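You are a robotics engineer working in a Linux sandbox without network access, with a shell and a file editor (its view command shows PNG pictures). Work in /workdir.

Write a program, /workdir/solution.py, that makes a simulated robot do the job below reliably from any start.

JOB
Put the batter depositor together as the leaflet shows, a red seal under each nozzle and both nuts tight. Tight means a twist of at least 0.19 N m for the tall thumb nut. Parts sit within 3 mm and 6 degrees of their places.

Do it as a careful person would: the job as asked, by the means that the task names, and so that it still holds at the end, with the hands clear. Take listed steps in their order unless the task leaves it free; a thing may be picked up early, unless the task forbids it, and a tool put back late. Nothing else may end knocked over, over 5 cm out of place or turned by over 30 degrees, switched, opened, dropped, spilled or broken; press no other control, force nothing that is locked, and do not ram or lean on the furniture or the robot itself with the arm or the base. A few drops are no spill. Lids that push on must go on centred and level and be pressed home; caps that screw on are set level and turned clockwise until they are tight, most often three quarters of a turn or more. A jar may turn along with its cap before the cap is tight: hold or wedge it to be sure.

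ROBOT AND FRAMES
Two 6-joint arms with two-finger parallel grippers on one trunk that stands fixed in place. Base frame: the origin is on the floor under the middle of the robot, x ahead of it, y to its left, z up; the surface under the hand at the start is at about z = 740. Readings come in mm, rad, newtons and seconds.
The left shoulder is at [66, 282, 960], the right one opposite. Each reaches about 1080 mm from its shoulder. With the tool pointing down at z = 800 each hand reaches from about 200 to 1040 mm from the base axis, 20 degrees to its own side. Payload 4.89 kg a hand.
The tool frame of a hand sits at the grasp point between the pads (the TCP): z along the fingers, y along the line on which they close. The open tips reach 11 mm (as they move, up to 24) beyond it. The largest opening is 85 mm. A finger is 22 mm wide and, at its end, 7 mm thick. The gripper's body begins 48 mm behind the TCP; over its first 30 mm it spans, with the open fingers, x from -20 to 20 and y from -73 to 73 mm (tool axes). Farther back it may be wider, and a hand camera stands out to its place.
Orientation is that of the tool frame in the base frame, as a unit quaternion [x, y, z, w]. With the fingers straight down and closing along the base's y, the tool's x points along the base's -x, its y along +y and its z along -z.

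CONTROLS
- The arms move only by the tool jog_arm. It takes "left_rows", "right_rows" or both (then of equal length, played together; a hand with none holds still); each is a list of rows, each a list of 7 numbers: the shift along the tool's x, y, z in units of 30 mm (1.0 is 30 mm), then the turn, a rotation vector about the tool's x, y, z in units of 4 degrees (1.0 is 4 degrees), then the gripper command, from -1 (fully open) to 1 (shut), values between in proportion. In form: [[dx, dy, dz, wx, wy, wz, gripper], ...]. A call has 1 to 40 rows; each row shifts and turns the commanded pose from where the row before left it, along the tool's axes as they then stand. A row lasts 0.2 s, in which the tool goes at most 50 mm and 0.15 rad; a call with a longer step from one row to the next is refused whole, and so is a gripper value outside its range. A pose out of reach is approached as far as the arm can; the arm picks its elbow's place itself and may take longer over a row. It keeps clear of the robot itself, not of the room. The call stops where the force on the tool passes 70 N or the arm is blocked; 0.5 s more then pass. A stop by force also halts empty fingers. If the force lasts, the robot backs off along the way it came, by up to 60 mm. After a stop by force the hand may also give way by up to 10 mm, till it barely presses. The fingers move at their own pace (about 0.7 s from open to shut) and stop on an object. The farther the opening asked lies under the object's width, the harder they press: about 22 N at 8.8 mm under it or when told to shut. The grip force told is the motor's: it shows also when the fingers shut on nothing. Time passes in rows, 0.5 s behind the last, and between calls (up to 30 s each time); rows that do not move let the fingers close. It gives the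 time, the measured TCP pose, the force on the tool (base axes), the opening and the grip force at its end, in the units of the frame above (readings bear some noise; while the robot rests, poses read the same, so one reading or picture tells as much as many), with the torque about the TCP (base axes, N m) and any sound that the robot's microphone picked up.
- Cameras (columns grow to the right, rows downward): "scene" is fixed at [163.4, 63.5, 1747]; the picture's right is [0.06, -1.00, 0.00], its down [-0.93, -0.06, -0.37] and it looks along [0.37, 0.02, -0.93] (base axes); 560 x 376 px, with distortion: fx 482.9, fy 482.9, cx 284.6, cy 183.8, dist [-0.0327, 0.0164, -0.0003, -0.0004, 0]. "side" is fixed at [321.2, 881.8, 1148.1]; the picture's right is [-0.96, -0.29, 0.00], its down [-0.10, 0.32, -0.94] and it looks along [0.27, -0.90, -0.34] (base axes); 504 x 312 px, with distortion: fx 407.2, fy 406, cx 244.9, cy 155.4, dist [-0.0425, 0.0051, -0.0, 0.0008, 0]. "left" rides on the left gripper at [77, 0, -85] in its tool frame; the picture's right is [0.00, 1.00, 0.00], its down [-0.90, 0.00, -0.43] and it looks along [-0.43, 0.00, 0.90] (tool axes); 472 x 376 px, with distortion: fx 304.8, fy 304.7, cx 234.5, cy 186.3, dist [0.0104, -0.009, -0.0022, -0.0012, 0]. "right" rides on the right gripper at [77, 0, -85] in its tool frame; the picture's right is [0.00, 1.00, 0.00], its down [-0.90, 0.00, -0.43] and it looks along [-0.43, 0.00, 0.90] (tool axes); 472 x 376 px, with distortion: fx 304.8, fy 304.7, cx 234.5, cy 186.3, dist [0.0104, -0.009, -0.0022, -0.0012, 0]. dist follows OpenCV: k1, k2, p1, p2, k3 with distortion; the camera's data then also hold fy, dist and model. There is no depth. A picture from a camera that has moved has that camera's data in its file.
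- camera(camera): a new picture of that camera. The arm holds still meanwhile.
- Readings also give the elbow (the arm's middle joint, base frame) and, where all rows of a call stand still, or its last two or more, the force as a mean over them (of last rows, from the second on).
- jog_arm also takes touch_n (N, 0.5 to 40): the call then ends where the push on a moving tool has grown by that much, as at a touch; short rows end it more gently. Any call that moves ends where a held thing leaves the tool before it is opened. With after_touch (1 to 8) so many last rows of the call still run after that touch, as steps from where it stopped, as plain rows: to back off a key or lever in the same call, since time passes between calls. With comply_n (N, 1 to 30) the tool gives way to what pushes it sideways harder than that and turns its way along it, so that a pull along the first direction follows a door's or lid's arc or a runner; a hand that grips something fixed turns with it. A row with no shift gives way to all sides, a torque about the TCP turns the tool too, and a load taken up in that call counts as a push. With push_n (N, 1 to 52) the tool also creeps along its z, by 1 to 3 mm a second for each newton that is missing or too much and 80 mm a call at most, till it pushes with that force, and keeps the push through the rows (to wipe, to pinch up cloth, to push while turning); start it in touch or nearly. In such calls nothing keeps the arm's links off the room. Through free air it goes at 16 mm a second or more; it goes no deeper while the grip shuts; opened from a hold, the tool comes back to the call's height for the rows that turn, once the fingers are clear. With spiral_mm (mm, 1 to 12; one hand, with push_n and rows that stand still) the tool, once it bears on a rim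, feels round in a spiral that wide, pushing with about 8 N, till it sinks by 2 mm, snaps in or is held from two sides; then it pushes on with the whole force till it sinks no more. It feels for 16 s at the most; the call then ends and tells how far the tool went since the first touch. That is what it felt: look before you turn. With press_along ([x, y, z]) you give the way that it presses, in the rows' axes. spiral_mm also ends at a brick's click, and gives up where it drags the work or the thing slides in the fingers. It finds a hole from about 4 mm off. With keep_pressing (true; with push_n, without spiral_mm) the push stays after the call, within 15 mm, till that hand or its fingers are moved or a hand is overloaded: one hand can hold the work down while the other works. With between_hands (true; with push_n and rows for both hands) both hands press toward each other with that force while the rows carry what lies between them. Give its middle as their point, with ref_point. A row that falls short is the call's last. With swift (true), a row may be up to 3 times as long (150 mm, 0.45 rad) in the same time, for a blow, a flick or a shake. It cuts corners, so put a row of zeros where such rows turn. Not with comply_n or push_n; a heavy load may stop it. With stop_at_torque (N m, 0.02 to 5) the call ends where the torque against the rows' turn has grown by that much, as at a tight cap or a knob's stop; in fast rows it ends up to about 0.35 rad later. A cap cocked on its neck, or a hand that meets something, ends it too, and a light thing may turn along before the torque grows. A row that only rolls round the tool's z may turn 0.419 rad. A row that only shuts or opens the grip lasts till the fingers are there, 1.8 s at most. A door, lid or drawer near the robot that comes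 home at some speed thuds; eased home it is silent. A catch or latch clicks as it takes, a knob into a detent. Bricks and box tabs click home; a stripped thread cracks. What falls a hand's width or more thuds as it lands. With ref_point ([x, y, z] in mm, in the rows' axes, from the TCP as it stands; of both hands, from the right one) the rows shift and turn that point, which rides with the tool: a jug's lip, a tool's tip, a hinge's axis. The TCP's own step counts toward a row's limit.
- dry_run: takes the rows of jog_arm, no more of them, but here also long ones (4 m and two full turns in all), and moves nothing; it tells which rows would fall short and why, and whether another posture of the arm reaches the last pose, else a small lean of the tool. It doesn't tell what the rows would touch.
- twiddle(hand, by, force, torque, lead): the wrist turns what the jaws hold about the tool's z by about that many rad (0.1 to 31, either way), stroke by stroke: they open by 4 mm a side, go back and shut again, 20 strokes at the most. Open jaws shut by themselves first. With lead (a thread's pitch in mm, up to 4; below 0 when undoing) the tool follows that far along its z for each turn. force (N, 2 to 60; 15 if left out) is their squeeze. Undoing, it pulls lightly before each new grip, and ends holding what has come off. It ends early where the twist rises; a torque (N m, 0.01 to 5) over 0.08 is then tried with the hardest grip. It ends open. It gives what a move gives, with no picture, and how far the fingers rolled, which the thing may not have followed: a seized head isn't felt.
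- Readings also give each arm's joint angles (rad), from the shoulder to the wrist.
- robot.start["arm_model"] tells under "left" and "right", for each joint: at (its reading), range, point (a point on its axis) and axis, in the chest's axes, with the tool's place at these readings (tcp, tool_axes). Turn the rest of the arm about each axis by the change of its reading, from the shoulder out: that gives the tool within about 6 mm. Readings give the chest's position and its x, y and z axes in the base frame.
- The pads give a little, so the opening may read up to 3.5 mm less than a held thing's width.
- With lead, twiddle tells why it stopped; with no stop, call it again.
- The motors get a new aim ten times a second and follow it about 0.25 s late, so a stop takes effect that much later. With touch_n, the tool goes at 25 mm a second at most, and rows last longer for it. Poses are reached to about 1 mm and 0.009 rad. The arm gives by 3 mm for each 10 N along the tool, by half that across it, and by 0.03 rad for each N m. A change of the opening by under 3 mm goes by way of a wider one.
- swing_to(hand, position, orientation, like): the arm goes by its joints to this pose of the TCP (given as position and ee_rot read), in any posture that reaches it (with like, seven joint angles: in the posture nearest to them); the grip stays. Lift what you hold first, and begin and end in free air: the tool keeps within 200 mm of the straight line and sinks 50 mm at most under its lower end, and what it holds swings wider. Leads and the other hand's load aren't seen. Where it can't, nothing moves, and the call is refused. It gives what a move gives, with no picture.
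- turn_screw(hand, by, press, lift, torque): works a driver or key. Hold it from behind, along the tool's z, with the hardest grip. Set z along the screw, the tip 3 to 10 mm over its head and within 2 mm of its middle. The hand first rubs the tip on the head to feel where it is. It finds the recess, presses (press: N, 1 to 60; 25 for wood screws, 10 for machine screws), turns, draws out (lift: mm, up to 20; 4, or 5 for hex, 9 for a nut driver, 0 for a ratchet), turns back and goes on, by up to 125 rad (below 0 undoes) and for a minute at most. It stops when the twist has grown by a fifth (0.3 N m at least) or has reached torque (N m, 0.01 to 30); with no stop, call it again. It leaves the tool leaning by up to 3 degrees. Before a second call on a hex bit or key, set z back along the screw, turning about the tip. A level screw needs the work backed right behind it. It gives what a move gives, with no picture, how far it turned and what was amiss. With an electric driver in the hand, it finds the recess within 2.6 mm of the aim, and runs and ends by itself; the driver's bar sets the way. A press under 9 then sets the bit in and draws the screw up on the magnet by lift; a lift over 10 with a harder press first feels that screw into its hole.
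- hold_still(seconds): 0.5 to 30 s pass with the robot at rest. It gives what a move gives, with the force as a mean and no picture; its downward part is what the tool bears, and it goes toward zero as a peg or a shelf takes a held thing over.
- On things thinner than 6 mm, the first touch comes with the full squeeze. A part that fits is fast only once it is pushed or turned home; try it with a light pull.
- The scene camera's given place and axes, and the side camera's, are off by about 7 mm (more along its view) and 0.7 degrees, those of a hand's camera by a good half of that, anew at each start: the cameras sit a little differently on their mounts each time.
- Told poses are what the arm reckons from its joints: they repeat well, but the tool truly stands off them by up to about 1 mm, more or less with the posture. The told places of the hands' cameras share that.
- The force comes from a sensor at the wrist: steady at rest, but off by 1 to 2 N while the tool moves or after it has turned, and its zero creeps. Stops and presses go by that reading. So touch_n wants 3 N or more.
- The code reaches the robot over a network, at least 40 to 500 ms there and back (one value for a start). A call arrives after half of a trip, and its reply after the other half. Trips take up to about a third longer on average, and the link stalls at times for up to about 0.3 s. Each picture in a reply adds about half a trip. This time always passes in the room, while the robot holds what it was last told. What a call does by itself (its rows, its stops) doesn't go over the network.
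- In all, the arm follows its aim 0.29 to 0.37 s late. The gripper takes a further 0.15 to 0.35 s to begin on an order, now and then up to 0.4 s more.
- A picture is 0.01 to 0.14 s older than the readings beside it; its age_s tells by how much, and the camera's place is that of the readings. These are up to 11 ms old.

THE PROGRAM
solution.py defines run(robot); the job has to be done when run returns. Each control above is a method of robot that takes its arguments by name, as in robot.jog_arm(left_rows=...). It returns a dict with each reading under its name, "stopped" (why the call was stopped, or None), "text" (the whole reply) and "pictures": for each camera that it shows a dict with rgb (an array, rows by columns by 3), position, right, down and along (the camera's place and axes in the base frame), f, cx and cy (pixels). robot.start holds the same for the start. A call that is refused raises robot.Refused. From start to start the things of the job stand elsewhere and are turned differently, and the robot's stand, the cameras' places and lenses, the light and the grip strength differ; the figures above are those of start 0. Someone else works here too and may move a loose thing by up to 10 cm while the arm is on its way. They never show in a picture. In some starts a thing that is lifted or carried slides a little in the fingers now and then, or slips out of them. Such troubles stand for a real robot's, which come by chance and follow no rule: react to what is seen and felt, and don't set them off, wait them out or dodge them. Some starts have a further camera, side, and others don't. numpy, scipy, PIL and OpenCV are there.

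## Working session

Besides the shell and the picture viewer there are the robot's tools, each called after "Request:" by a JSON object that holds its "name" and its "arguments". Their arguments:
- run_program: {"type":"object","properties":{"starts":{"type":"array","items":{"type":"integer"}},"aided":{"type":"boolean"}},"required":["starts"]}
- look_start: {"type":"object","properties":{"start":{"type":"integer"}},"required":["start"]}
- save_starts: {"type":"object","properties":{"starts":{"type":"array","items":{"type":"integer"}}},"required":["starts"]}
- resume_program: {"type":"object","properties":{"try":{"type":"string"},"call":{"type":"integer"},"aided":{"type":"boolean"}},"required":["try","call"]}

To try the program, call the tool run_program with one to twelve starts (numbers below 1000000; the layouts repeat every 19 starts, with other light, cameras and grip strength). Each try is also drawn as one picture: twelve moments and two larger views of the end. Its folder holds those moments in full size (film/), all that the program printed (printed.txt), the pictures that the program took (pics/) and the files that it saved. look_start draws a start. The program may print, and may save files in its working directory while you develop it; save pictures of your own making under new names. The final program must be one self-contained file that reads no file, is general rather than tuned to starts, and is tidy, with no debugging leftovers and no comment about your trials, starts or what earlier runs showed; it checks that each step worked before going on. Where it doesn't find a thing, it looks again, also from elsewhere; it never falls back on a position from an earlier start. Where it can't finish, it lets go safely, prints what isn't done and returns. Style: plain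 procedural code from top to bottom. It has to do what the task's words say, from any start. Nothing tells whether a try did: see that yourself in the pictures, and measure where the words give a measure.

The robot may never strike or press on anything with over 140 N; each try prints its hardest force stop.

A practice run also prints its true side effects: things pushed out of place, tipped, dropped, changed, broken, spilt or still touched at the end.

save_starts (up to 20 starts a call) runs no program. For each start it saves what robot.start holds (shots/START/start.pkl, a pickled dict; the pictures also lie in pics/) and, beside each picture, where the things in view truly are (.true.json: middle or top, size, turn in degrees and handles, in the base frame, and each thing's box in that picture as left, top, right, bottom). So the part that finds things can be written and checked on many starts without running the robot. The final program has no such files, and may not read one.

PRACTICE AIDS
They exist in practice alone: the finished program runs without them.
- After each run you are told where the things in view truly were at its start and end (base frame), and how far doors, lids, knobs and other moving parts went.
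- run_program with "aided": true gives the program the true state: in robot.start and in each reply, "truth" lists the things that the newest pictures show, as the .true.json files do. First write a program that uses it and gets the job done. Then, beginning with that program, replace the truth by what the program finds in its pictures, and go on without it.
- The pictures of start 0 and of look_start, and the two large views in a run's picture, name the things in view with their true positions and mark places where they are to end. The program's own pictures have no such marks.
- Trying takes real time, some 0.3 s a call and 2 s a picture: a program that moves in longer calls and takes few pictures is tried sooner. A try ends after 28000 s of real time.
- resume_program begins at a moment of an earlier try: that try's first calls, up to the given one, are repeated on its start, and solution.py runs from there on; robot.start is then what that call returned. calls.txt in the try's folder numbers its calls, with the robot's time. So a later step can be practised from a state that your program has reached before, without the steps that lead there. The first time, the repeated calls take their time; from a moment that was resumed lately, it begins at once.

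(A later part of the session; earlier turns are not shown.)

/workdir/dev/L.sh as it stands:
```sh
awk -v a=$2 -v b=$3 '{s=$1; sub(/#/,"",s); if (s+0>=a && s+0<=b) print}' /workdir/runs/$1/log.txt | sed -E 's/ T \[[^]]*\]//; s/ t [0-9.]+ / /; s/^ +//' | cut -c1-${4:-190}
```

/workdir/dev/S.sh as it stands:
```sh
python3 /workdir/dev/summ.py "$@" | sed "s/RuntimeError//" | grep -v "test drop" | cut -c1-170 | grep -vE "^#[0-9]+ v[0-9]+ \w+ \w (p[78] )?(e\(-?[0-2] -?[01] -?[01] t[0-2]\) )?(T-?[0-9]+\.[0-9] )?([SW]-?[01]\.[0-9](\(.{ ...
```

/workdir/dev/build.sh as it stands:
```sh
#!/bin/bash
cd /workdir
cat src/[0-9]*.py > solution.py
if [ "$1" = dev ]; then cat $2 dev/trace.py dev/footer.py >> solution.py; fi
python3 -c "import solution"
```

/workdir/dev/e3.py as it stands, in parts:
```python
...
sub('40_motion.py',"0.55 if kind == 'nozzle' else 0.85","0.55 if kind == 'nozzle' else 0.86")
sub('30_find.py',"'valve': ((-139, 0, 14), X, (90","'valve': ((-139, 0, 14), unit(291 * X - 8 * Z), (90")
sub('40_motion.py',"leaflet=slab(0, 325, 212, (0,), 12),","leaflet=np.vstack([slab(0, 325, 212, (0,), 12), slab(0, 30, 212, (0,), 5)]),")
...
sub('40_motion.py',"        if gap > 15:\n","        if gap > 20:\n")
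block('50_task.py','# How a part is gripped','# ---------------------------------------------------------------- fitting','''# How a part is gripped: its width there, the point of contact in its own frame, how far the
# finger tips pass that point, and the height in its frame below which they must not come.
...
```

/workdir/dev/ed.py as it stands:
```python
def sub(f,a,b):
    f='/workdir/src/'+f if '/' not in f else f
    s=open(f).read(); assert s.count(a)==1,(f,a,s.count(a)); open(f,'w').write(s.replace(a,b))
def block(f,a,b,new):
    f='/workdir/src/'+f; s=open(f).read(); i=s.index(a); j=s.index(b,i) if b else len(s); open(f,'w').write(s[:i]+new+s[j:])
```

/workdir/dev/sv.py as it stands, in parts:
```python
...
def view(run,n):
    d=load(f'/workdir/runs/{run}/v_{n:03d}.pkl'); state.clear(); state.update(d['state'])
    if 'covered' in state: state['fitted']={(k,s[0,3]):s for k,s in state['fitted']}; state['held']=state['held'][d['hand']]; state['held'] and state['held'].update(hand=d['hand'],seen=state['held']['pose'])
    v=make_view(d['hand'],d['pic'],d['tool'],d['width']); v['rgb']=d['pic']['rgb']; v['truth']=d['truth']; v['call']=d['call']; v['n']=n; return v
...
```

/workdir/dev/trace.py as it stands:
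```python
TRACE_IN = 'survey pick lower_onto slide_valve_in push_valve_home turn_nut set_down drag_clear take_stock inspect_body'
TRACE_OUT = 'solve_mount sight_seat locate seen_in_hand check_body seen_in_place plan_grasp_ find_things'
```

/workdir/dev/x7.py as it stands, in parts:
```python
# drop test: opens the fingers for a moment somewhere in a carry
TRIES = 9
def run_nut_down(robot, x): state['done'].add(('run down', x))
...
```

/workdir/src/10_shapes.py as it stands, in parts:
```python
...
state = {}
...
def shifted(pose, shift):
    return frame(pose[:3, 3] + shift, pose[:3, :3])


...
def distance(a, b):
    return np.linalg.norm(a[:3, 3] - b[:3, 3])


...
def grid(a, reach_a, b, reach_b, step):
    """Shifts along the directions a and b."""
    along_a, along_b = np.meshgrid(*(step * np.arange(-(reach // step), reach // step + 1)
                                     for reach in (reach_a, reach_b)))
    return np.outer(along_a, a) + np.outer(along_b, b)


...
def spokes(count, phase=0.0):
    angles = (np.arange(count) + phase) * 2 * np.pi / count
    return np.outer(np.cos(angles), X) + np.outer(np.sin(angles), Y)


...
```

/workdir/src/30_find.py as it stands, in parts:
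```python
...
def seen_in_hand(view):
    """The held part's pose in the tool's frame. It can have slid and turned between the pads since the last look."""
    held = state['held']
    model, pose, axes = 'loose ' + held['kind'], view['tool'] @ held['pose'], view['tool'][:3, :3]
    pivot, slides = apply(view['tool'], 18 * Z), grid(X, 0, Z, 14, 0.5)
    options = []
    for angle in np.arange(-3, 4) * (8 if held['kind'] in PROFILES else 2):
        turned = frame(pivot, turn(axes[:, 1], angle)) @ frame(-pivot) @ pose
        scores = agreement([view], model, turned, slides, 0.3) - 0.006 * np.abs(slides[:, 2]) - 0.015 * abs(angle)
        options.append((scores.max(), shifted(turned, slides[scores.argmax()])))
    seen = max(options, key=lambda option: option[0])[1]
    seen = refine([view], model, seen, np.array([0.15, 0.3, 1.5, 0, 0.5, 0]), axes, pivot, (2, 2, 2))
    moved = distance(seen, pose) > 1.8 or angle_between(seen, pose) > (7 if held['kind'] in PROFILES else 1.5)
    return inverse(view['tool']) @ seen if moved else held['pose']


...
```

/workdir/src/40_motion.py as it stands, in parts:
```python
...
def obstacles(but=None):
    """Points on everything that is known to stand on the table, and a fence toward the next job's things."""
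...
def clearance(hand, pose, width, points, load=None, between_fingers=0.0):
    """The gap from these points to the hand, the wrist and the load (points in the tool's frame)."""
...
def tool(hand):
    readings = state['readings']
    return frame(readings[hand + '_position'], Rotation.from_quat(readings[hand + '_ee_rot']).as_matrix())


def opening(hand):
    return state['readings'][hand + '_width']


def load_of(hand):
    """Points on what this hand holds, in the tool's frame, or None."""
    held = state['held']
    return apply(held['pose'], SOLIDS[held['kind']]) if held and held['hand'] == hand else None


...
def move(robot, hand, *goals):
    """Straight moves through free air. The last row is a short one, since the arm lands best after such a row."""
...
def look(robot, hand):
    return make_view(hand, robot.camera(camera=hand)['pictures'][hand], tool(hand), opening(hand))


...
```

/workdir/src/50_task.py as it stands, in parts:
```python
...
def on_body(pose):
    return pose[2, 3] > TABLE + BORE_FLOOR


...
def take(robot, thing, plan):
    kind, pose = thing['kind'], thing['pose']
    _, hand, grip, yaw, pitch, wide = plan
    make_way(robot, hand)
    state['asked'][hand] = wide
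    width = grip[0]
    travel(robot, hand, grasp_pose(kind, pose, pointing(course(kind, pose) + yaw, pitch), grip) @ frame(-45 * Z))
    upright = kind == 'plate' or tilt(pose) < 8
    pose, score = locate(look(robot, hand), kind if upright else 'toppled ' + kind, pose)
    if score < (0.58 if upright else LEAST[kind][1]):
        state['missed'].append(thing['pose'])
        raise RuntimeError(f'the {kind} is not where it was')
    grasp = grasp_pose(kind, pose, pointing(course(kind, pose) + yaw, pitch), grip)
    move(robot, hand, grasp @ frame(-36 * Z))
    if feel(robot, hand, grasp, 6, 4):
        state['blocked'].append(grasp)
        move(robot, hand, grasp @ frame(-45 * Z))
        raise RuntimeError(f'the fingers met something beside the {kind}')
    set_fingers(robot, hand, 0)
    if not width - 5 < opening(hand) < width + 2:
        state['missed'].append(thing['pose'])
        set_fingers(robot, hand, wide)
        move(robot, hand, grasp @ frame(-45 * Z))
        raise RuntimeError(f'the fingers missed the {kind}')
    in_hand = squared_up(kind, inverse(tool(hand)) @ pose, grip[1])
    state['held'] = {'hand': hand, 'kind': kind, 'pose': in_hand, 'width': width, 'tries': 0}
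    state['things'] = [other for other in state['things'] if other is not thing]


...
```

```bash
cd /workdir/dev && python3 - <<'EOF'
from ed import *
sub('30_find.py','''It can have slid and turned between the pads since the last look."""''','''It can have slid and turned between the pads since it was taken."""''')
sub('30_find.py',"view['tool'] @ held['pose'], view['tool'][:3, :3]","view['tool'] @ held['taken'], view['tool'][:3, :3]")
sub('30_find.py',"grid(X, 0, Z, 14, 0.5)","grid(X, 0, Z, 14, 0.5) - 4 * Z")
sub('30_find.py',"distance(seen, pose) > 1.8 or","distance(seen, pose) > 2.3 or")
sub('30_find.py',"if moved else held['pose']","if moved else held['taken']")
sub('50_task.py',"'pose': in_hand, 'width': width, 'tries': 0}\n    state['things'] = [other for other in state['things'] if other is not thing]\n",
"""'pose': in_hand, 'taken': in_hand, 'width': width, 'tries': 0}
    state['things'] = [other for other in state['things'] if other is not thing]
    if not on_body(pose):
        slant_away(robot, hand)


def slant_away(robot, hand):
    \"\"\"Lifts the held part on a slant if something overhangs it.\"\"\"
    start, points = tool(hand), obstacles()
    ways = 70 * Z + np.vstack([np.zeros(3), 20 * spokes(8)])
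    gaps = [min(clearance(hand, shifted(start, share * way), opening(hand), points, load_of(hand))
                for share in np.linspace(0.2, 1.2, 6)) for way in ways]
    if gaps[0] < min(5, max(gaps) - 2):
        move(robot, hand, shifted(start, ways[np.argmax(gaps)]))
""")
EOF
cat > x8.py <<'EOF'
EOF
sed 's/^TRIES = 9/TRIES = 14/' x7.py > x8.py; cd ..; dev/build.sh dev dev/x8.py; grep -c drag_clear runs/019*/log.txt; sh dev/L.sh 019_start64 60 112 150 | grep -vE "^#[0-9]+ ~" | cut -c1-150 | head -30
```

```text
runs/019_start57/log.txt:1
runs/019_start58/log.txt:0
runs/019_start59/log.txt:0
runs/019_start60/log.txt:0
runs/019_start61/log.txt:0
runs/019_start62/log.txt:0
runs/019_start63/log.txt:1
runs/019_start64/log.txt:0
#61 solve_mount right [v20 v21 v22 v23 v24 v25 v26 v27] <614.4 65.3 739.1 y89.4 z(0.0 0.0)> -> [0.25 <614.7 65.3 740.0 y89.2 z(0.0 0.0)>]
#61 < survey [v0 v1 v2 v3 v4 v5 v6 v7 v8 v9 v10 v11]
#61 find_things [v0 v1 v2 v3 v4 v5 v6 v7 v8 v9 v10 v11] -> [leaflet<785.2 -36.9 742.0 y0.5 z(-55.0 -0.4)> plate<503.9 273.2 740.0 y93.1 z(0.0 0.0)> va
#61 > pick  valve <0.0 0.0 50.0 y0.0 z(0.0 0.0)>
#63 locate v28 valve <399.0 -80.6 740.0 y-85.2 z(0.0 0.0)> -> [<399.4 -80.1 740.0 y-85.2 z(0.0 0.0)> 0.95]
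#65 +  r 9 {'touch_n': 6} <397.2 -50.1 765.5 y94.6 z(-0.3 -0.2)v> F [0.2, -0.3, 0.1] w 27.5 0.0 
#66 > slide_valve_in  <0.0 0.0 50.0 y0.0 z(0.0 0.0)>
#66 ! DROP valve 1 37
#67 +  r 40  <563.0 -23.9 895.9 y-90.6 z(-0.1 0.2)v> F [1.7, 0.5, -2.6] w 30.4 0.1 heard: thud
#67 ! sight_seat RuntimeError('test drop')
#67 ! slide_valve_in RuntimeError('test drop')
#67 > take_stock  valve
#68 + hold_still r 0 {'seconds': 1.0} <563.0 -23.9 895.9 y-90.6 z(-0.1 0.2)v> F [2.1, 0.6, -2.6] w 30.4 0.1 
#68 > inspect_body 
#69 ! inspect_body RuntimeError('the grip on the valve is lost')
#69 ! take_stock RuntimeError('the grip on the valve is lost')
#69 > take_stock  valve
#70 + hold_still r 0 {'seconds': 1.0} <574.0 1.6 984.6 y-0.8 z(0.4 23.9)v> F [0.5, 0.2, -2.0] w 0.0 21.5 
#70 > survey 
#73 TRUTH slide valve [510.0, 6.0, 754.0] -95.00 tilt 90
#97 < survey [v29 v30 v31 v32 v33 v34 v35 v36 v37 v38 v39 v40]
#97 > push_valve_home 
#99 TRUTH parts block [695.0, -540.0, 750.0] -90.00 tilt 0
#99 > inspect_body 
#106 check_body [v42 v43 v44] -> True
#106 < inspect_body [v42 v43 v44]
#106 seen_in_place [v42 v43 v44] valve <0.0 0.0 50.0 y0.0 z(0.0 0.0)> -> False
#106 find_things [v29 v30 v31 v32 v33 v34 v35 v36 v37 v38 v39 v40] -> [leaflet<785.4 -31.0 742.0 y0.6 z(-55.0 -0.5)> plate<504.1 273.5 740.0 y93.1 z(0
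#106 > pick  valve <0.0 0.0 50.0 y0.0 z(0.0 0.0)>
#109 locate v45 toppled valve <522.2 5.2 751.2 y85.5 z(-85.5 4.5)> -> [<523.5 3.3 751.2 y85.0 z(-85.0 5.0)> 0.87]
```

```bash
cd /workdir && cat > dev/x9.py <<'EOF'


TRIES = 10
STEPS = STEPS[:1]
EOF
dev/build.sh dev dev/x9.py; sed -n 64,70p runs/019_start64/calls.txt | cut -c1-120
```

```text
64 143.6 s jog_arm
65 146.0 s jog_arm
66 147.7 s jog_arm
67 156.6 s jog_arm
68 158.2 s hold_still
69 163.5 s jog_arm
70 165.1 s hold_still
```

Request:
{"name": "resume_program", "arguments": {"try": "019_start64", "call": 68, "aided": true}}

```text
start 64: the program ran to its end; ended at 598 s after 180 calls; force stops 0; side effects: none; picture: runs/021_start64/film.png
truly, at the start (base frame, mm): depositor body middle [615.0, 65.0, 793.0], turned -91.0 degrees; slide valve middle [399.0, -79.0, 754.0], turned 95.0 degrees; stop pin middle [714.0, 77.0, 757.0], turned -123.0 degrees; red seal middle [501.0, 62.0, 744.0], turned 88.0 degrees; steel nozzle middle [766.0, -297.0, 759.0], turned -110.0 degrees; red seal middle [746.0, 176.0, 744.0], turned 26.0 degrees; steel nozzle middle [742.0, -192.0, 759.0], turned 101.0 degrees; red seal middle [829.0, 326.0, 744.0], turned 70.0 degrees; steel nozzle middle [656.0, -191.0, 759.0], turned 151.0 degrees; red seal middle [725.0, 20.0, 744.0], turned -105.0 degrees; steel nozzle middle [683.0, -314.0, 759.0], turned -128.0 degrees; clamp plate middle [505.0, 274.0, 744.0], turned 93.0 degrees; tall thumb nut middle [455.0, -180.0, 754.0], turned 78.0 degrees; tall thumb nut middle [619.0, -105.0, 754.0], turned 93.0 degrees; pin block middle [730.0, 245.0, 751.0], turned -90.0 degrees; leaflet middle [881.0, -33.0, 873.0], turned -89.0 degrees
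truly, at the end (base frame, mm): depositor body middle [615.0, 65.0, 793.0], turned -91.0 degrees; slide valve middle [615.0, 65.0, 804.0], turned -91.0 degrees; stop pin middle [714.0, 77.0, 757.0], turned -123.0 degrees; red seal middle [501.0, 62.0, 744.0], turned 88.0 degrees; steel nozzle middle [766.0, -297.0, 759.0], turned -110.0 degrees; red seal middle [746.0, 176.0, 744.0], turned 26.0 degrees; steel nozzle middle [742.0, -192.0, 759.0], turned 101.0 degrees; red seal middle [829.0, 326.0, 744.0], turned 70.0 degrees; steel nozzle middle [656.0, -191.0, 759.0], turned 151.0 degrees; red seal middle [725.0, 20.0, 744.0], turned -105.0 degrees; steel nozzle middle [683.0, -314.0, 759.0], turned -128.0 degrees; clamp plate middle [505.0, 274.0, 744.0], turned 93.0 degrees; tall thumb nut middle [455.0, -180.0, 754.0], turned 78.0 degrees; tall thumb nut middle [703.0, -115.0, 754.0], turned 93.0 degrees; grinding cone middle [525.0, -510.0, 751.0], turned -90.0 degrees; flour drawer middle [542.0, -606.0, 760.0], turned -84.0 degrees
Trouble: the grip on the valve is lost.
The valve has slipped out of the fingers.
The depositor is put together and both nuts are tight.
```

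```bash
cd /workdir && sh dev/S.sh '021_*'; dev/build.sh dev dev/x8.py
```

```text
===== 021_start64
#63 v28 TOPPLED valve <522.4 5.5 751.2 y85.5 z(-85.5 4.5)> <523.6 2.6 751.2 y84.9 z(-84.9 5.1)> 0.78 SETDOWN valF
#114 ! sight_seat ('the grip on the valve is lost')
#114 ! slide_valve_in ('the grip on the valve is lost') valF
#159 v63 valve r e(-0 -0 0 t0) mT valT
```

Request:
{"name": "run_program", "arguments": {"starts": [57,58,61,62,65,66], "aided": true}}

```text
start 57: the program ran to its end; ended at 1549 s after 615 calls; force stops 0; side effects: none; picture: runs/022_start57/film.png
truly, at the start (base frame, mm): depositor body middle [602.0, 84.0, 793.0], turned -88.0 degrees; slide valve middle [425.0, -184.0, 754.0], turned -173.0 degrees; stop pin middle [718.0, 134.0, 757.0], turned -59.0 degrees; red seal middle [527.0, 345.0, 744.0], turned 88.0 degrees; steel nozzle middle [729.0, 80.0, 759.0], turned -15.0 degrees; red seal middle [396.0, 181.0, 744.0], turned 67.0 degrees; steel nozzle middle [632.0, -159.0, 759.0], turned -46.0 degrees; red seal middle [616.0, 329.0, 744.0], turned -127.0 degrees; steel nozzle middle [723.0, -182.0, 759.0], turned -170.0 degrees; red seal middle [712.0, 362.0, 744.0], turned 131.0 degrees; steel nozzle middle [749.0, -280.0, 759.0], turned -36.0 degrees; clamp plate middle [501.0, 189.0, 744.0], turned -89.0 degrees; tall thumb nut middle [734.0, -40.0, 754.0], turned 89.0 degrees; tall thumb nut middle [712.0, 20.0, 754.0], turned 71.0 degrees; pin block middle [730.0, 245.0, 751.0], turned -90.0 degrees; leaflet middle [879.0, 0.0, 873.0], turned -90.0 degrees
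truly, at the end (base frame, mm): depositor body middle [603.0, 84.0, 793.0], turned -88.0 degrees; slide valve middle [603.0, 83.0, 804.0], turned -88.0 degrees; stop pin middle [597.0, 221.0, 801.0], turned -87.0 degrees; red seal middle [602.0, 105.0, 816.0], turned 91.0 degrees; steel nozzle middle [606.0, 21.0, 839.0], turned 17.0 degrees; red seal middle [600.0, 147.0, 816.0], turned 42.0 degrees; steel nozzle middle [600.0, 146.0, 839.0], turned -13.0 degrees; red seal middle [603.0, 63.0, 816.0], turned 73.0 degrees; steel nozzle middle [602.0, 104.0, 839.0], turned -137.0 degrees; red seal middle [606.0, 21.0, 816.0], turned 107.0 degrees; steel nozzle middle [604.0, 62.0, 839.0], turned -4.0 degrees; clamp plate middle [603.0, 83.0, 828.0], turned -88.0 degrees; tall thumb nut middle [607.0, -26.0, 852.0], turned 122.0 degrees; tall thumb nut middle [597.0, 180.0, 846.0], turned 114.0 degrees; grinding cone middle [525.0, -510.0, 751.0], turned -90.0 degrees; flour drawer middle [542.0, -606.0, 760.0], turned -84.0 degrees
Trouble: test drop.
The seal has slipped out of the fingers.
Trouble: test drop.
The plate has slipped out of the fingers.
Trouble: test drop.
The nut has slipped out of the fingers.
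Trouble: the nut is not where it was.
Trouble: the nut is not where it was.
Trouble: the nut is not where it was.
Trouble: the nut is not where it was.
Trouble: the nut is not where it was.
Trouble: the nut is not where it was.
Not done: nut at +110 mm, run down at +110 mm, tight at -110 mm, tight at +110 mm.

start 58: the program ran to its end; ended at 936 s after 316 calls; force stops 0; side effects: none; picture: runs/022_start58/film.png
truly, at the start (base frame, mm): depositor body middle [607.0, 24.0, 793.0], turned 93.0 degrees; slide valve middle [495.0, -136.0, 754.0], turned -90.0 degrees; stop pin middle [732.0, -76.0, 757.0], turned 151.0 degrees; red seal middle [709.0, 51.0, 744.0], turned -1.0 degrees; steel nozzle middle [444.0, -121.0, 759.0], turned -145.0 degrees; red seal middle [623.0, 256.0, 744.0], turned -47.0 degrees; steel nozzle middle [404.0, -197.0, 759.0], turned 23.0 degrees; red seal middle [818.0, 299.0, 744.0], turned 155.0 degrees; steel nozzle middle [643.0, -193.0, 759.0], turned -39.0 degrees; red seal middle [496.0, 254.0, 744.0], turned 14.0 degrees; steel nozzle middle [632.0, -329.0, 759.0], turned -90.0 degrees; clamp plate middle [373.0, 99.0, 744.0], turned -172.0 degrees; tall thumb nut middle [701.0, -14.0, 754.0], turned -9.0 degrees; tall thumb nut middle [649.0, -283.0, 754.0], turned 7.0 degrees; pin block middle [730.0, 245.0, 751.0], turned -90.0 degrees; bronze bush middle [695.0, -485.0, 760.0], turned -90.0 degrees
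truly, at the end (base frame, mm): depositor body middle [607.0, 24.0, 793.0], turned 93.0 degrees; slide valve middle [336.0, -63.0, 754.0], turned 47.0 degrees; stop pin middle [732.0, -76.0, 757.0], turned 151.0 degrees; red seal middle [709.0, 51.0, 744.0], turned -1.0 degrees; steel nozzle middle [444.0, -121.0, 759.0], turned -145.0 degrees; red seal middle [623.0, 256.0, 744.0], turned -47.0 degrees; steel nozzle middle [404.0, -197.0, 759.0], turned 23.0 degrees; red seal middle [818.0, 299.0, 744.0], turned 155.0 degrees; steel nozzle middle [643.0, -193.0, 759.0], turned -39.0 degrees; red seal middle [496.0, 254.0, 744.0], turned 14.0 degrees; steel nozzle middle [632.0, -329.0, 759.0], turned -90.0 degrees; clamp plate middle [373.0, 99.0, 744.0], turned -172.0 degrees; tall thumb nut middle [701.0, -14.0, 754.0], turned -9.0 degrees; tall thumb nut middle [649.0, -283.0, 754.0], turned 7.0 degrees; grinding cone middle [525.0, -510.0, 751.0], turned -90.0 degrees; flour drawer middle [542.0, -606.0, 760.0], turned -84.0 degrees
Trouble: test drop.
The valve has slipped out of the fingers.
Trouble: the valve is not where it was.
Trouble: the valve is not where it was.
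Trouble: the valve is not where it was.
Trouble: the valve is not where it was.
Trouble: the valve is not where it was.
Not done: valve at +0 mm, pin at +137 mm, seal at -63 mm, seal at -21 mm, seal at +21 mm, seal at +63 mm, nozzle at +63 mm, nozzle at +21 mm, nozzle at -21 mm, nozzle at -63 mm, plate at +0 mm, nut at -110 mm, nut at +110 mm, run down at +110 mm, tight at -110 mm, tight at +110 mm.

start 61: the program ran to its end; ended at 976 s after 393 calls; force stops 0; side effects: none; picture: runs/022_start61/film.png
truly, at the start (base frame, mm): depositor body middle [621.0, -33.0, 793.0], turned -94.0 degrees; slide valve middle [393.0, -171.0, 754.0], turned 33.0 degrees; stop pin middle [858.0, 183.0, 757.0], turned 48.0 degrees; red seal middle [722.0, 88.0, 744.0], turned -86.0 degrees; steel nozzle middle [461.0, -374.0, 759.0], turned -3.0 degrees; red seal middle [512.0, 166.0, 744.0], turned -2.0 degrees; steel nozzle middle [640.0, -212.0, 759.0], turned -178.0 degrees; red seal middle [706.0, 282.0, 744.0], turned -116.0 degrees; steel nozzle middle [712.0, -432.0, 759.0], turned -125.0 degrees; red seal middle [597.0, 196.0, 744.0], turned -14.0 degrees; steel nozzle middle [580.0, -233.0, 759.0], turned 72.0 degrees; clamp plate middle [374.0, 90.0, 744.0], turned -65.0 degrees; tall thumb nut middle [495.0, -314.0, 754.0], turned -13.0 degrees; tall thumb nut middle [678.0, -268.0, 754.0], turned -102.0 degrees; leaflet middle [874.0, -96.0, 873.0], turned -89.0 degrees; pin block middle [730.0, 145.0, 751.0], turned -90.0 degrees
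truly, at the end (base frame, mm): depositor body middle [621.0, -33.0, 793.0], turned -94.0 degrees; slide valve middle [621.0, -34.0, 804.0], turned -94.0 degrees; stop pin middle [630.0, 104.0, 801.0], turned 33.0 degrees; red seal middle [625.0, 30.0, 816.0], turned -59.0 degrees; steel nozzle middle [619.0, -55.0, 839.0], turned 23.0 degrees; red seal middle [622.0, -12.0, 816.0], turned -35.0 degrees; steel nozzle middle [616.0, -96.0, 839.0], turned 148.0 degrees; red seal middle [619.0, -54.0, 816.0], turned -148.0 degrees; steel nozzle middle [622.0, -12.0, 839.0], turned -98.0 degrees; red seal middle [617.0, -96.0, 816.0], turned -33.0 degrees; steel nozzle middle [625.0, 29.0, 839.0], turned 98.0 degrees; clamp plate middle [621.0, -34.0, 828.0], turned -94.0 degrees; tall thumb nut middle [628.0, 77.0, 852.0], turned -109.0 degrees; tall thumb nut middle [614.0, -143.0, 852.0], turned -77.0 degrees; grinding cone middle [525.0, -610.0, 751.0], turned -90.0 degrees; grinding ring middle [605.0, -600.0, 755.0], turned -90.0 degrees
Trouble: test drop.
The pin has slipped out of the fingers.
Trouble: test drop.
The seal has slipped out of the fingers.
Trouble: test drop.
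The nut has slipped out of the fingers.
The depositor is put together and both nuts are tight.

start 62: the program ran to its end; ended at 757 s after 308 calls; force stops 0; side effects: dp nozzle3 is still touched; picture: runs/022_start62/film.png
truly, at the start (base frame, mm): depositor body middle [750.0, -26.0, 793.0], turned -92.0 degrees; slide valve middle [593.0, -229.0, 754.0], turned -172.0 degrees; stop pin middle [826.0, 274.0, 757.0], turned 75.0 degrees; red seal middle [755.0, 162.0, 744.0], turned -89.0 degrees; steel nozzle middle [993.0, -307.0, 759.0], turned -31.0 degrees; red seal middle [866.0, 341.0, 744.0], turned 40.0 degrees; steel nozzle middle [937.0, -386.0, 759.0], turned -35.0 degrees; red seal middle [787.0, 231.0, 744.0], turned 179.0 degrees; steel nozzle middle [874.0, 49.0, 759.0], turned -159.0 degrees; red seal middle [709.0, 348.0, 744.0], turned -30.0 degrees; steel nozzle middle [867.0, -47.0, 759.0], turned 165.0 degrees; clamp plate middle [530.0, 71.0, 744.0], turned -130.0 degrees; tall thumb nut middle [631.0, -300.0, 754.0], turned 157.0 degrees; tall thumb nut middle [797.0, -193.0, 754.0], turned -98.0 degrees; pin block middle [880.0, 195.0, 751.0], turned -90.0 degrees
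truly, at the end (base frame, mm): depositor body middle [750.0, -26.0, 793.0], turned -92.0 degrees; slide valve middle [750.0, -26.0, 804.0], turned -92.0 degrees; stop pin middle [754.0, 112.0, 801.0], turned 43.0 degrees; red seal middle [751.0, -5.0, 816.0], turned -90.0 degrees; steel nozzle middle [993.0, -307.0, 759.0], turned -31.0 degrees; red seal middle [750.0, -47.0, 816.0], turned 7.0 degrees; steel nozzle middle [752.0, 37.0, 839.0], turned -10.0 degrees; red seal middle [752.0, 37.0, 816.0], turned 102.0 degrees; steel nozzle middle [751.0, -4.0, 839.0], turned 170.0 degrees; red seal middle [749.0, -88.0, 816.0], turned -26.0 degrees; steel nozzle middle [568.0, -83.0, 774.0], turned -171.0 degrees; clamp plate middle [530.0, 71.0, 744.0], turned -130.0 degrees; tall thumb nut middle [631.0, -300.0, 754.0], turned 157.0 degrees; tall thumb nut middle [797.0, -193.0, 754.0], turned -98.0 degrees; pin block middle [880.0, 195.0, 751.0], turned -90.0 degrees
Trouble: test drop.
The seal has slipped out of the fingers.
Trouble: test drop.
The seal has slipped out of the fingers.
Trouble: test drop.
Trouble: the grip on the nozzle is lost.
Trouble: the grip on the nozzle is lost.
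Trouble: the grip on the nozzle is lost.
Trouble: the grip on the nozzle is lost.
Trouble: the grip on the nozzle is lost.
Trouble: the grip on the nozzle is lost.
Trouble: the grip on the nozzle is lost.
Trouble: the grip on the nozzle is lost.
Trouble: the grip on the nozzle is lost.
Trouble: the grip on the nozzle is lost.
Trouble: the grip on the nozzle is lost.
Trouble: the grip on the nozzle is lost.
Trouble while finishing: the grip on the nozzle is lost.
Not done: nozzle at -21 mm, nozzle at -63 mm, plate at +0 mm, nut at -110 mm, nut at +110 mm, run down at +110 mm, tight at -110 mm, tight at +110 mm.

start 65: the program ran to its end; ended at 1098 s after 434 calls; force stops 0; side effects: none; picture: runs/022_start65/film.png
truly, at the start (base frame, mm): depositor body middle [644.0, -98.0, 793.0], turned -91.0 degrees; slide valve middle [542.0, -304.0, 754.0], turned -92.0 degrees; stop pin middle [734.0, -153.0, 757.0], turned 58.0 degrees; red seal middle [654.0, 119.0, 744.0], turned 12.0 degrees; steel nozzle middle [465.0, -373.0, 759.0], turned -174.0 degrees; red seal middle [780.0, 217.0, 744.0], turned -69.0 degrees; steel nozzle middle [770.0, -234.0, 759.0], turned 19.0 degrees; red seal middle [861.0, 168.0, 744.0], turned -150.0 degrees; steel nozzle middle [778.0, -60.0, 759.0], turned -76.0 degrees; red seal middle [750.0, 14.0, 744.0], turned 28.0 degrees; steel nozzle middle [718.0, -498.0, 759.0], turned -154.0 degrees; clamp plate middle [457.0, 55.0, 744.0], turned 134.0 degrees; tall thumb nut middle [605.0, -419.0, 754.0], turned -45.0 degrees; tall thumb nut middle [615.0, -295.0, 754.0], turned -15.0 degrees; pin block middle [780.0, 95.0, 751.0], turned -90.0 degrees; leaflet middle [916.0, -163.0, 873.0], turned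 -92.0 degrees
truly, at the end (base frame, mm): depositor body middle [644.0, -98.0, 793.0], turned -91.0 degrees; slide valve middle [643.0, -99.0, 804.0], turned -91.0 degrees; stop pin middle [646.0, 40.0, 801.0], turned 147.0 degrees; red seal middle [643.0, -161.0, 816.0], turned 15.0 degrees; steel nozzle middle [645.0, -35.0, 839.0], turned -144.0 degrees; red seal middle [643.0, -119.0, 816.0], turned -102.0 degrees; steel nozzle middle [643.0, -119.0, 839.0], turned -12.0 degrees; red seal middle [644.0, -77.0, 816.0], turned 179.0 degrees; steel nozzle middle [643.0, -161.0, 839.0], turned -107.0 degrees; red seal middle [644.0, -35.0, 816.0], turned -18.0 degrees; steel nozzle middle [644.0, -77.0, 839.0], turned -124.0 degrees; clamp plate middle [644.0, -98.0, 828.0], turned 89.0 degrees; tall thumb nut middle [645.0, 12.0, 852.0], turned -16.0 degrees; tall thumb nut middle [642.0, -208.0, 852.0], turned 18.0 degrees; grinding cone middle [575.0, -660.0, 751.0], turned -90.0 degrees; vanilla ganache disc middle [685.0, 492.0, 748.0], turned -90.0 degrees
Trouble: test drop.
The seal has slipped out of the fingers.
Trouble: the nozzle is not where it was.
Trouble: test drop.
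The plate has slipped out of the fingers.
Trouble: test drop.
The nut has slipped out of the fingers.
The depositor is put together and both nuts are tight.

start 66: the program ran to its end; ended at 954 s after 402 calls; force stops 0; side effects: none; picture: runs/022_start66/film.png
truly, at the start (base frame, mm): depositor body middle [715.0, -100.0, 793.0], turned -90.0 degrees; slide valve middle [474.0, -369.0, 754.0], turned -46.0 degrees; stop pin middle [554.0, 110.0, 757.0], turned -30.0 degrees; red seal middle [726.0, 64.0, 744.0], turned 72.0 degrees; steel nozzle middle [776.0, -273.0, 759.0], turned 80.0 degrees; red seal middle [814.0, 34.0, 744.0], turned -7.0 degrees; steel nozzle middle [751.0, -441.0, 759.0], turned -110.0 degrees; red seal middle [846.0, 188.0, 744.0], turned -115.0 degrees; steel nozzle middle [614.0, -42.0, 759.0], turned -96.0 degrees; red seal middle [734.0, 132.0, 744.0], turned 12.0 degrees; steel nozzle middle [970.0, -436.0, 759.0], turned -7.0 degrees; clamp plate middle [635.0, 173.0, 744.0], turned 105.0 degrees; tall thumb nut middle [724.0, -274.0, 754.0], turned -147.0 degrees; tall thumb nut middle [836.0, -88.0, 754.0], turned 117.0 degrees; grinding cone middle [625.0, -660.0, 751.0], turned -90.0 degrees; grinding ring middle [705.0, -650.0, 755.0], turned -90.0 degrees
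truly, at the end (base frame, mm): depositor body middle [715.0, -100.0, 793.0], turned -90.0 degrees; slide valve middle [715.0, -100.0, 804.0], turned -90.0 degrees; stop pin middle [716.0, 38.0, 801.0], turned -60.0 degrees; steel nozzle middle [715.0, -79.0, 839.0], turned 170.0 degrees; steel nozzle middle [716.0, -37.0, 839.0], turned -81.0 degrees; red seal middle [715.0, -121.0, 816.0], turned -28.0 degrees; steel nozzle middle [716.0, -121.0, 839.0], turned -141.0 degrees; red seal middle [715.0, -163.0, 816.0], turned -16.0 degrees; steel nozzle middle [715.0, -163.0, 839.0], turned 19.0 degrees; clamp plate middle [715.0, -100.0, 828.0], turned 90.0 degrees; tall thumb nut middle [715.0, 10.0, 852.0], turned -146.0 degrees; tall thumb nut middle [715.0, -210.0, 852.0], turned 146.0 degrees; grinding cone middle [625.0, -660.0, 751.0], turned -90.0 degrees
Trouble: test drop.
The valve has slipped out of the fingers.
Trouble: the valve binds in the bore.
Trouble: test drop.
The seal has slipped out of the fingers.
Trouble: test drop.
The seal has slipped out of the fingers.
The depositor is put together and both nuts are tight.
```

```bash
cd /workdir/dev; grep -E "locate v.* nut|TRUTH tall" ../runs/022_start57/log.txt | tail -9 | cut -c1-170; echo; grep -E "locate|TRUTH slide|drag|DROP" ../runs/022_start58/log.txt | cut -c1-170; echo; n=$(grep -n "DROP nozzle" ../runs/022_start62/log.txt | cut -d: -f1); sed -n "$n,+9p" ../runs/022_start62/log.txt | cut -c1-170; sh S.sh '022_start6[156]'
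```

```text
 #357 locate v114 nut <713.3 20.2 740.0 y0.2 z(0.0 0.0)> -> [<712.9 20.3 740.0 y-0.0 z(0.0 0.0)> 0.87]
 #362 TRUTH tall thumb nut [602.0, 83.0, 911.0] 104.00 tilt 1
  #367 TRUTH tall thumb nut [597.0, 180.0, 846.0] 114.00 tilt 0
 #400 locate v131 nut <596.7 180.3 831.6 y0.7 z(0.6 0.8)> -> [<597.2 180.0 831.6 y0.8 z(0.6 0.8)> 0.25]
 #436 locate v147 nut <596.6 180.2 831.8 y0.3 z(0.4 0.7)> -> [<597.1 179.7 831.8 y0.0 z(0.4 0.7)> 0.28]
 #472 locate v163 nut <596.3 180.1 832.3 y2.7 z(0.5 0.5)> -> [<596.4 180.2 832.3 y2.8 z(0.5 0.5)> 0.43]
 #508 locate v179 nut <596.6 180.3 831.9 y2.1 z(0.5 0.5)> -> [<597.0 180.3 831.9 y2.0 z(0.5 0.5)> 0.27]
 #544 locate v195 nut <596.7 180.4 831.7 y-0.1 z(0.4 0.8)> -> [<597.3 179.9 831.7 y-0.1 z(0.4 0.8)> 0.26]
 #580 locate v211 nut <596.8 180.3 831.5 y0.6 z(0.5 0.8)> -> [<597.1 179.7 831.5 y0.5 z(0.5 0.8)> 0.24]

 #63 locate v28 valve <495.5 -135.9 740.0 y90.1 z(0.0 0.0)> -> [<495.5 -135.1 740.0 y90.2 z(0.0 0.0)> 0.93]
 #66 ! DROP valve 1 12
  #71 TRUTH slide valve [504.0, -40.0, 750.0] -91.00 tilt 90
 #107 locate v45 toppled valve <492.4 -39.9 751.2 y88.7 z(88.7 -1.3)> -> [<494.0 -39.5 751.2 y89.1 z(89.1 -0.9)> 0.47]
 #147 locate v62 toppled valve <524.2 -40.4 751.2 y87.2 z(-87.2 2.8)> -> [<531.2 -41.3 751.2 y88.7 z(-88.7 1.3)> 0.30]
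 #187 locate v79 toppled valve <515.1 -40.1 761.1 y-94.8 z(-0.3 -3.1)v> -> [<507.3 -40.5 761.1 y-94.2 z(-0.2 -3.1)v> 0.31]
 #227 locate v96 toppled valve <514.8 -39.7 761.1 y-94.8 z(-0.3 -3.1)v> -> [<506.0 -47.3 761.1 y-94.3 z(-0.2 -3.1)v> 0.39]
 #267 locate v113 toppled valve <493.2 -39.3 751.2 y88.4 z(88.4 -1.6)> -> [<494.1 -37.8 751.2 y89.4 z(89.4 -0.6)> 0.47]
 #307 locate v130 toppled valve <518.9 -40.0 751.2 y89.4 z(-89.4 0.6)> -> [<518.5 -41.2 751.2 y89.6 z(-89.6 0.4)> 0.98]

 #272 ! DROP nozzle 2 0
 #273 ~  r 8  <749.0 -47.6 866.1 y88.3 z(-0.0 -0.2)v> F [-0.8, 0.0, -0.4] T [-0.01, -0.12, -0.04] w 19.6 21.3 t 668.6 
 #273 ! lower_onto RuntimeError('test drop')
#273 > take_stock  nozzle
 #274 + hold_still r 0 {'seconds': 1.0} <749.0 -47.6 866.1 y88.3 z(-0.0 -0.2)v> F [-0.8, 0.0, -0.4] T [-0.01, -0.13, -0.03] w 19.6 21.3 t 670.2 
 #274 > inspect_body 
  #275 ~  r 20  <709.3 -89.3 984.6 y-1.2 z(0.5 24.0)v> F [1.6, 0.0, 0.8] T [-0.03, 0.1, 0.05] w 19.6 20.8 t 675.1 
  #276 TRUTH steel nozzle [711.0, -78.0, 960.0] 98.00 tilt 23
  #277 ~  r 10  <670.8 -24.2 982.9 y-1.2 z(14.7 -0.3)v> F [2.3, 0.3, 0.1] T [-0.07, 0.19, 0.04] w 15.7 20.8 t 678.0 
  #278 TRUTH steel nozzle [680.0, -25.0, 952.0] 104.00 tilt 15
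===== 022_start61
#87 ! DROP pin 1 21
#128 ! DROP seal 1 16
#164 v64 TOPPLED seal <616.1 -66.9 822.7 y-6.7 z(-8.8 -42.2)> <615.7 -68.7 822.7 y-7.7 z(-9.4 -42.0)> 0.65
#169 v65 seal r p9 e(-2 0 2 t1) T15.5 S1.8(0.8) mT
#208 v74 seal l e(1 0 -1 t3) T5.7 S-0.6(0.2) mT
#295 ! DROP nut 1 13
#333 v110 TOPPLED nut <566.5 -108.6 766.6 y-14.7 z(-56.4 -0.1)v> <566.5 -108.5 766.6 y-14.9 z(-56.4 0.0)v> 0.72 SETDOWN nutT nutF
#376 v126 TOPPLED nut <347.2 -2.8 747.4 y90.1 z(-0.1 74.0)> <347.5 -2.7 747.4 y90.4 z(-0.3 74.0)> 0.94
#381 v127 nut r p19 e(-0 0 -1 t1) T-1.6 mT valT pinT nozT nozT nozT nozT plaT nutT nutT
===== 022_start65
#105 ! DROP seal 1 16
#142 v52 TOPPLED seal <643.8 -158.8 824.7 y-8.2 z(14.2 46.2)> <643.6 -159.0 824.7 y-10.4 z(15.7 45.5)> 0.91
#147 v53 seal r p5 e(-1 0 1 t4) T15.5 S0.1(0.3) mT
#220 ! pick ('the nozzle is not where it was') nozT nozT nozF nozF
#287 v93 plate l e(1 0 1 t0)
#287 ! DROP plate 2 1
#367 v125 plate r e(-1 1 -0 t180) T7.6 W-0.6 mT
#380 v128 nut r e(-1 0 -0 t0)
#380 ! DROP nut 2 6
#422 v145 nut r e(-1 1 1 t0) T-0.2 mT valT pinT nozT nozT nozT nozT plaT nutT nutT
===== 022_start66
#66 ! DROP valve 1 11
#110 v46 valve r e(0 -0 0 t1)
#115 ! slide_valve_in ('the valve binds in the bore')
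#124 v50 valve r e(0 -1 2 t1) mT
#178 v61 seal l e(-0 -1 -1 t1)
#178 ! DROP seal 2 2
#215 v77 TOPPLED seal <714.5 -121.1 822.8 y2.0 z(17.0 -7.4)> <714.6 -120.7 822.8 y1.8 z(17.0 -7.4)> 0.83
#220 v78 seal r p26 e(-0 -1 -1 t0) T13.9 S-0.1(0.7) mF seaT
#240 v84 seal l e(0 0 -2 t3) SEEN(-0.0 0.5 -2.7 a-0.3)
#240 ! DROP seal 2 1
#277 v100 TOPPLED seal <714.4 -79.1 822.9 y0.0 z(-13.5 6.6)> <715.9 -78.9 822.9 y3.5 z(-13.9 5.8)> 0.86
#282 v101 seal l p20 e(1 -0 -0 t3) T14.0 S-0.2(0.9) mT
#296 v104 seal l p16 e(-0 -0 -1 t2) T12.7 S-0.5(1.4) mT
#389 v125 nut r p8 e(-0 -1 -0 t0) T7.3 S-0.3(1.5) mT valT pinT nozT nozT nozT nozT plaT nutT nutT
```

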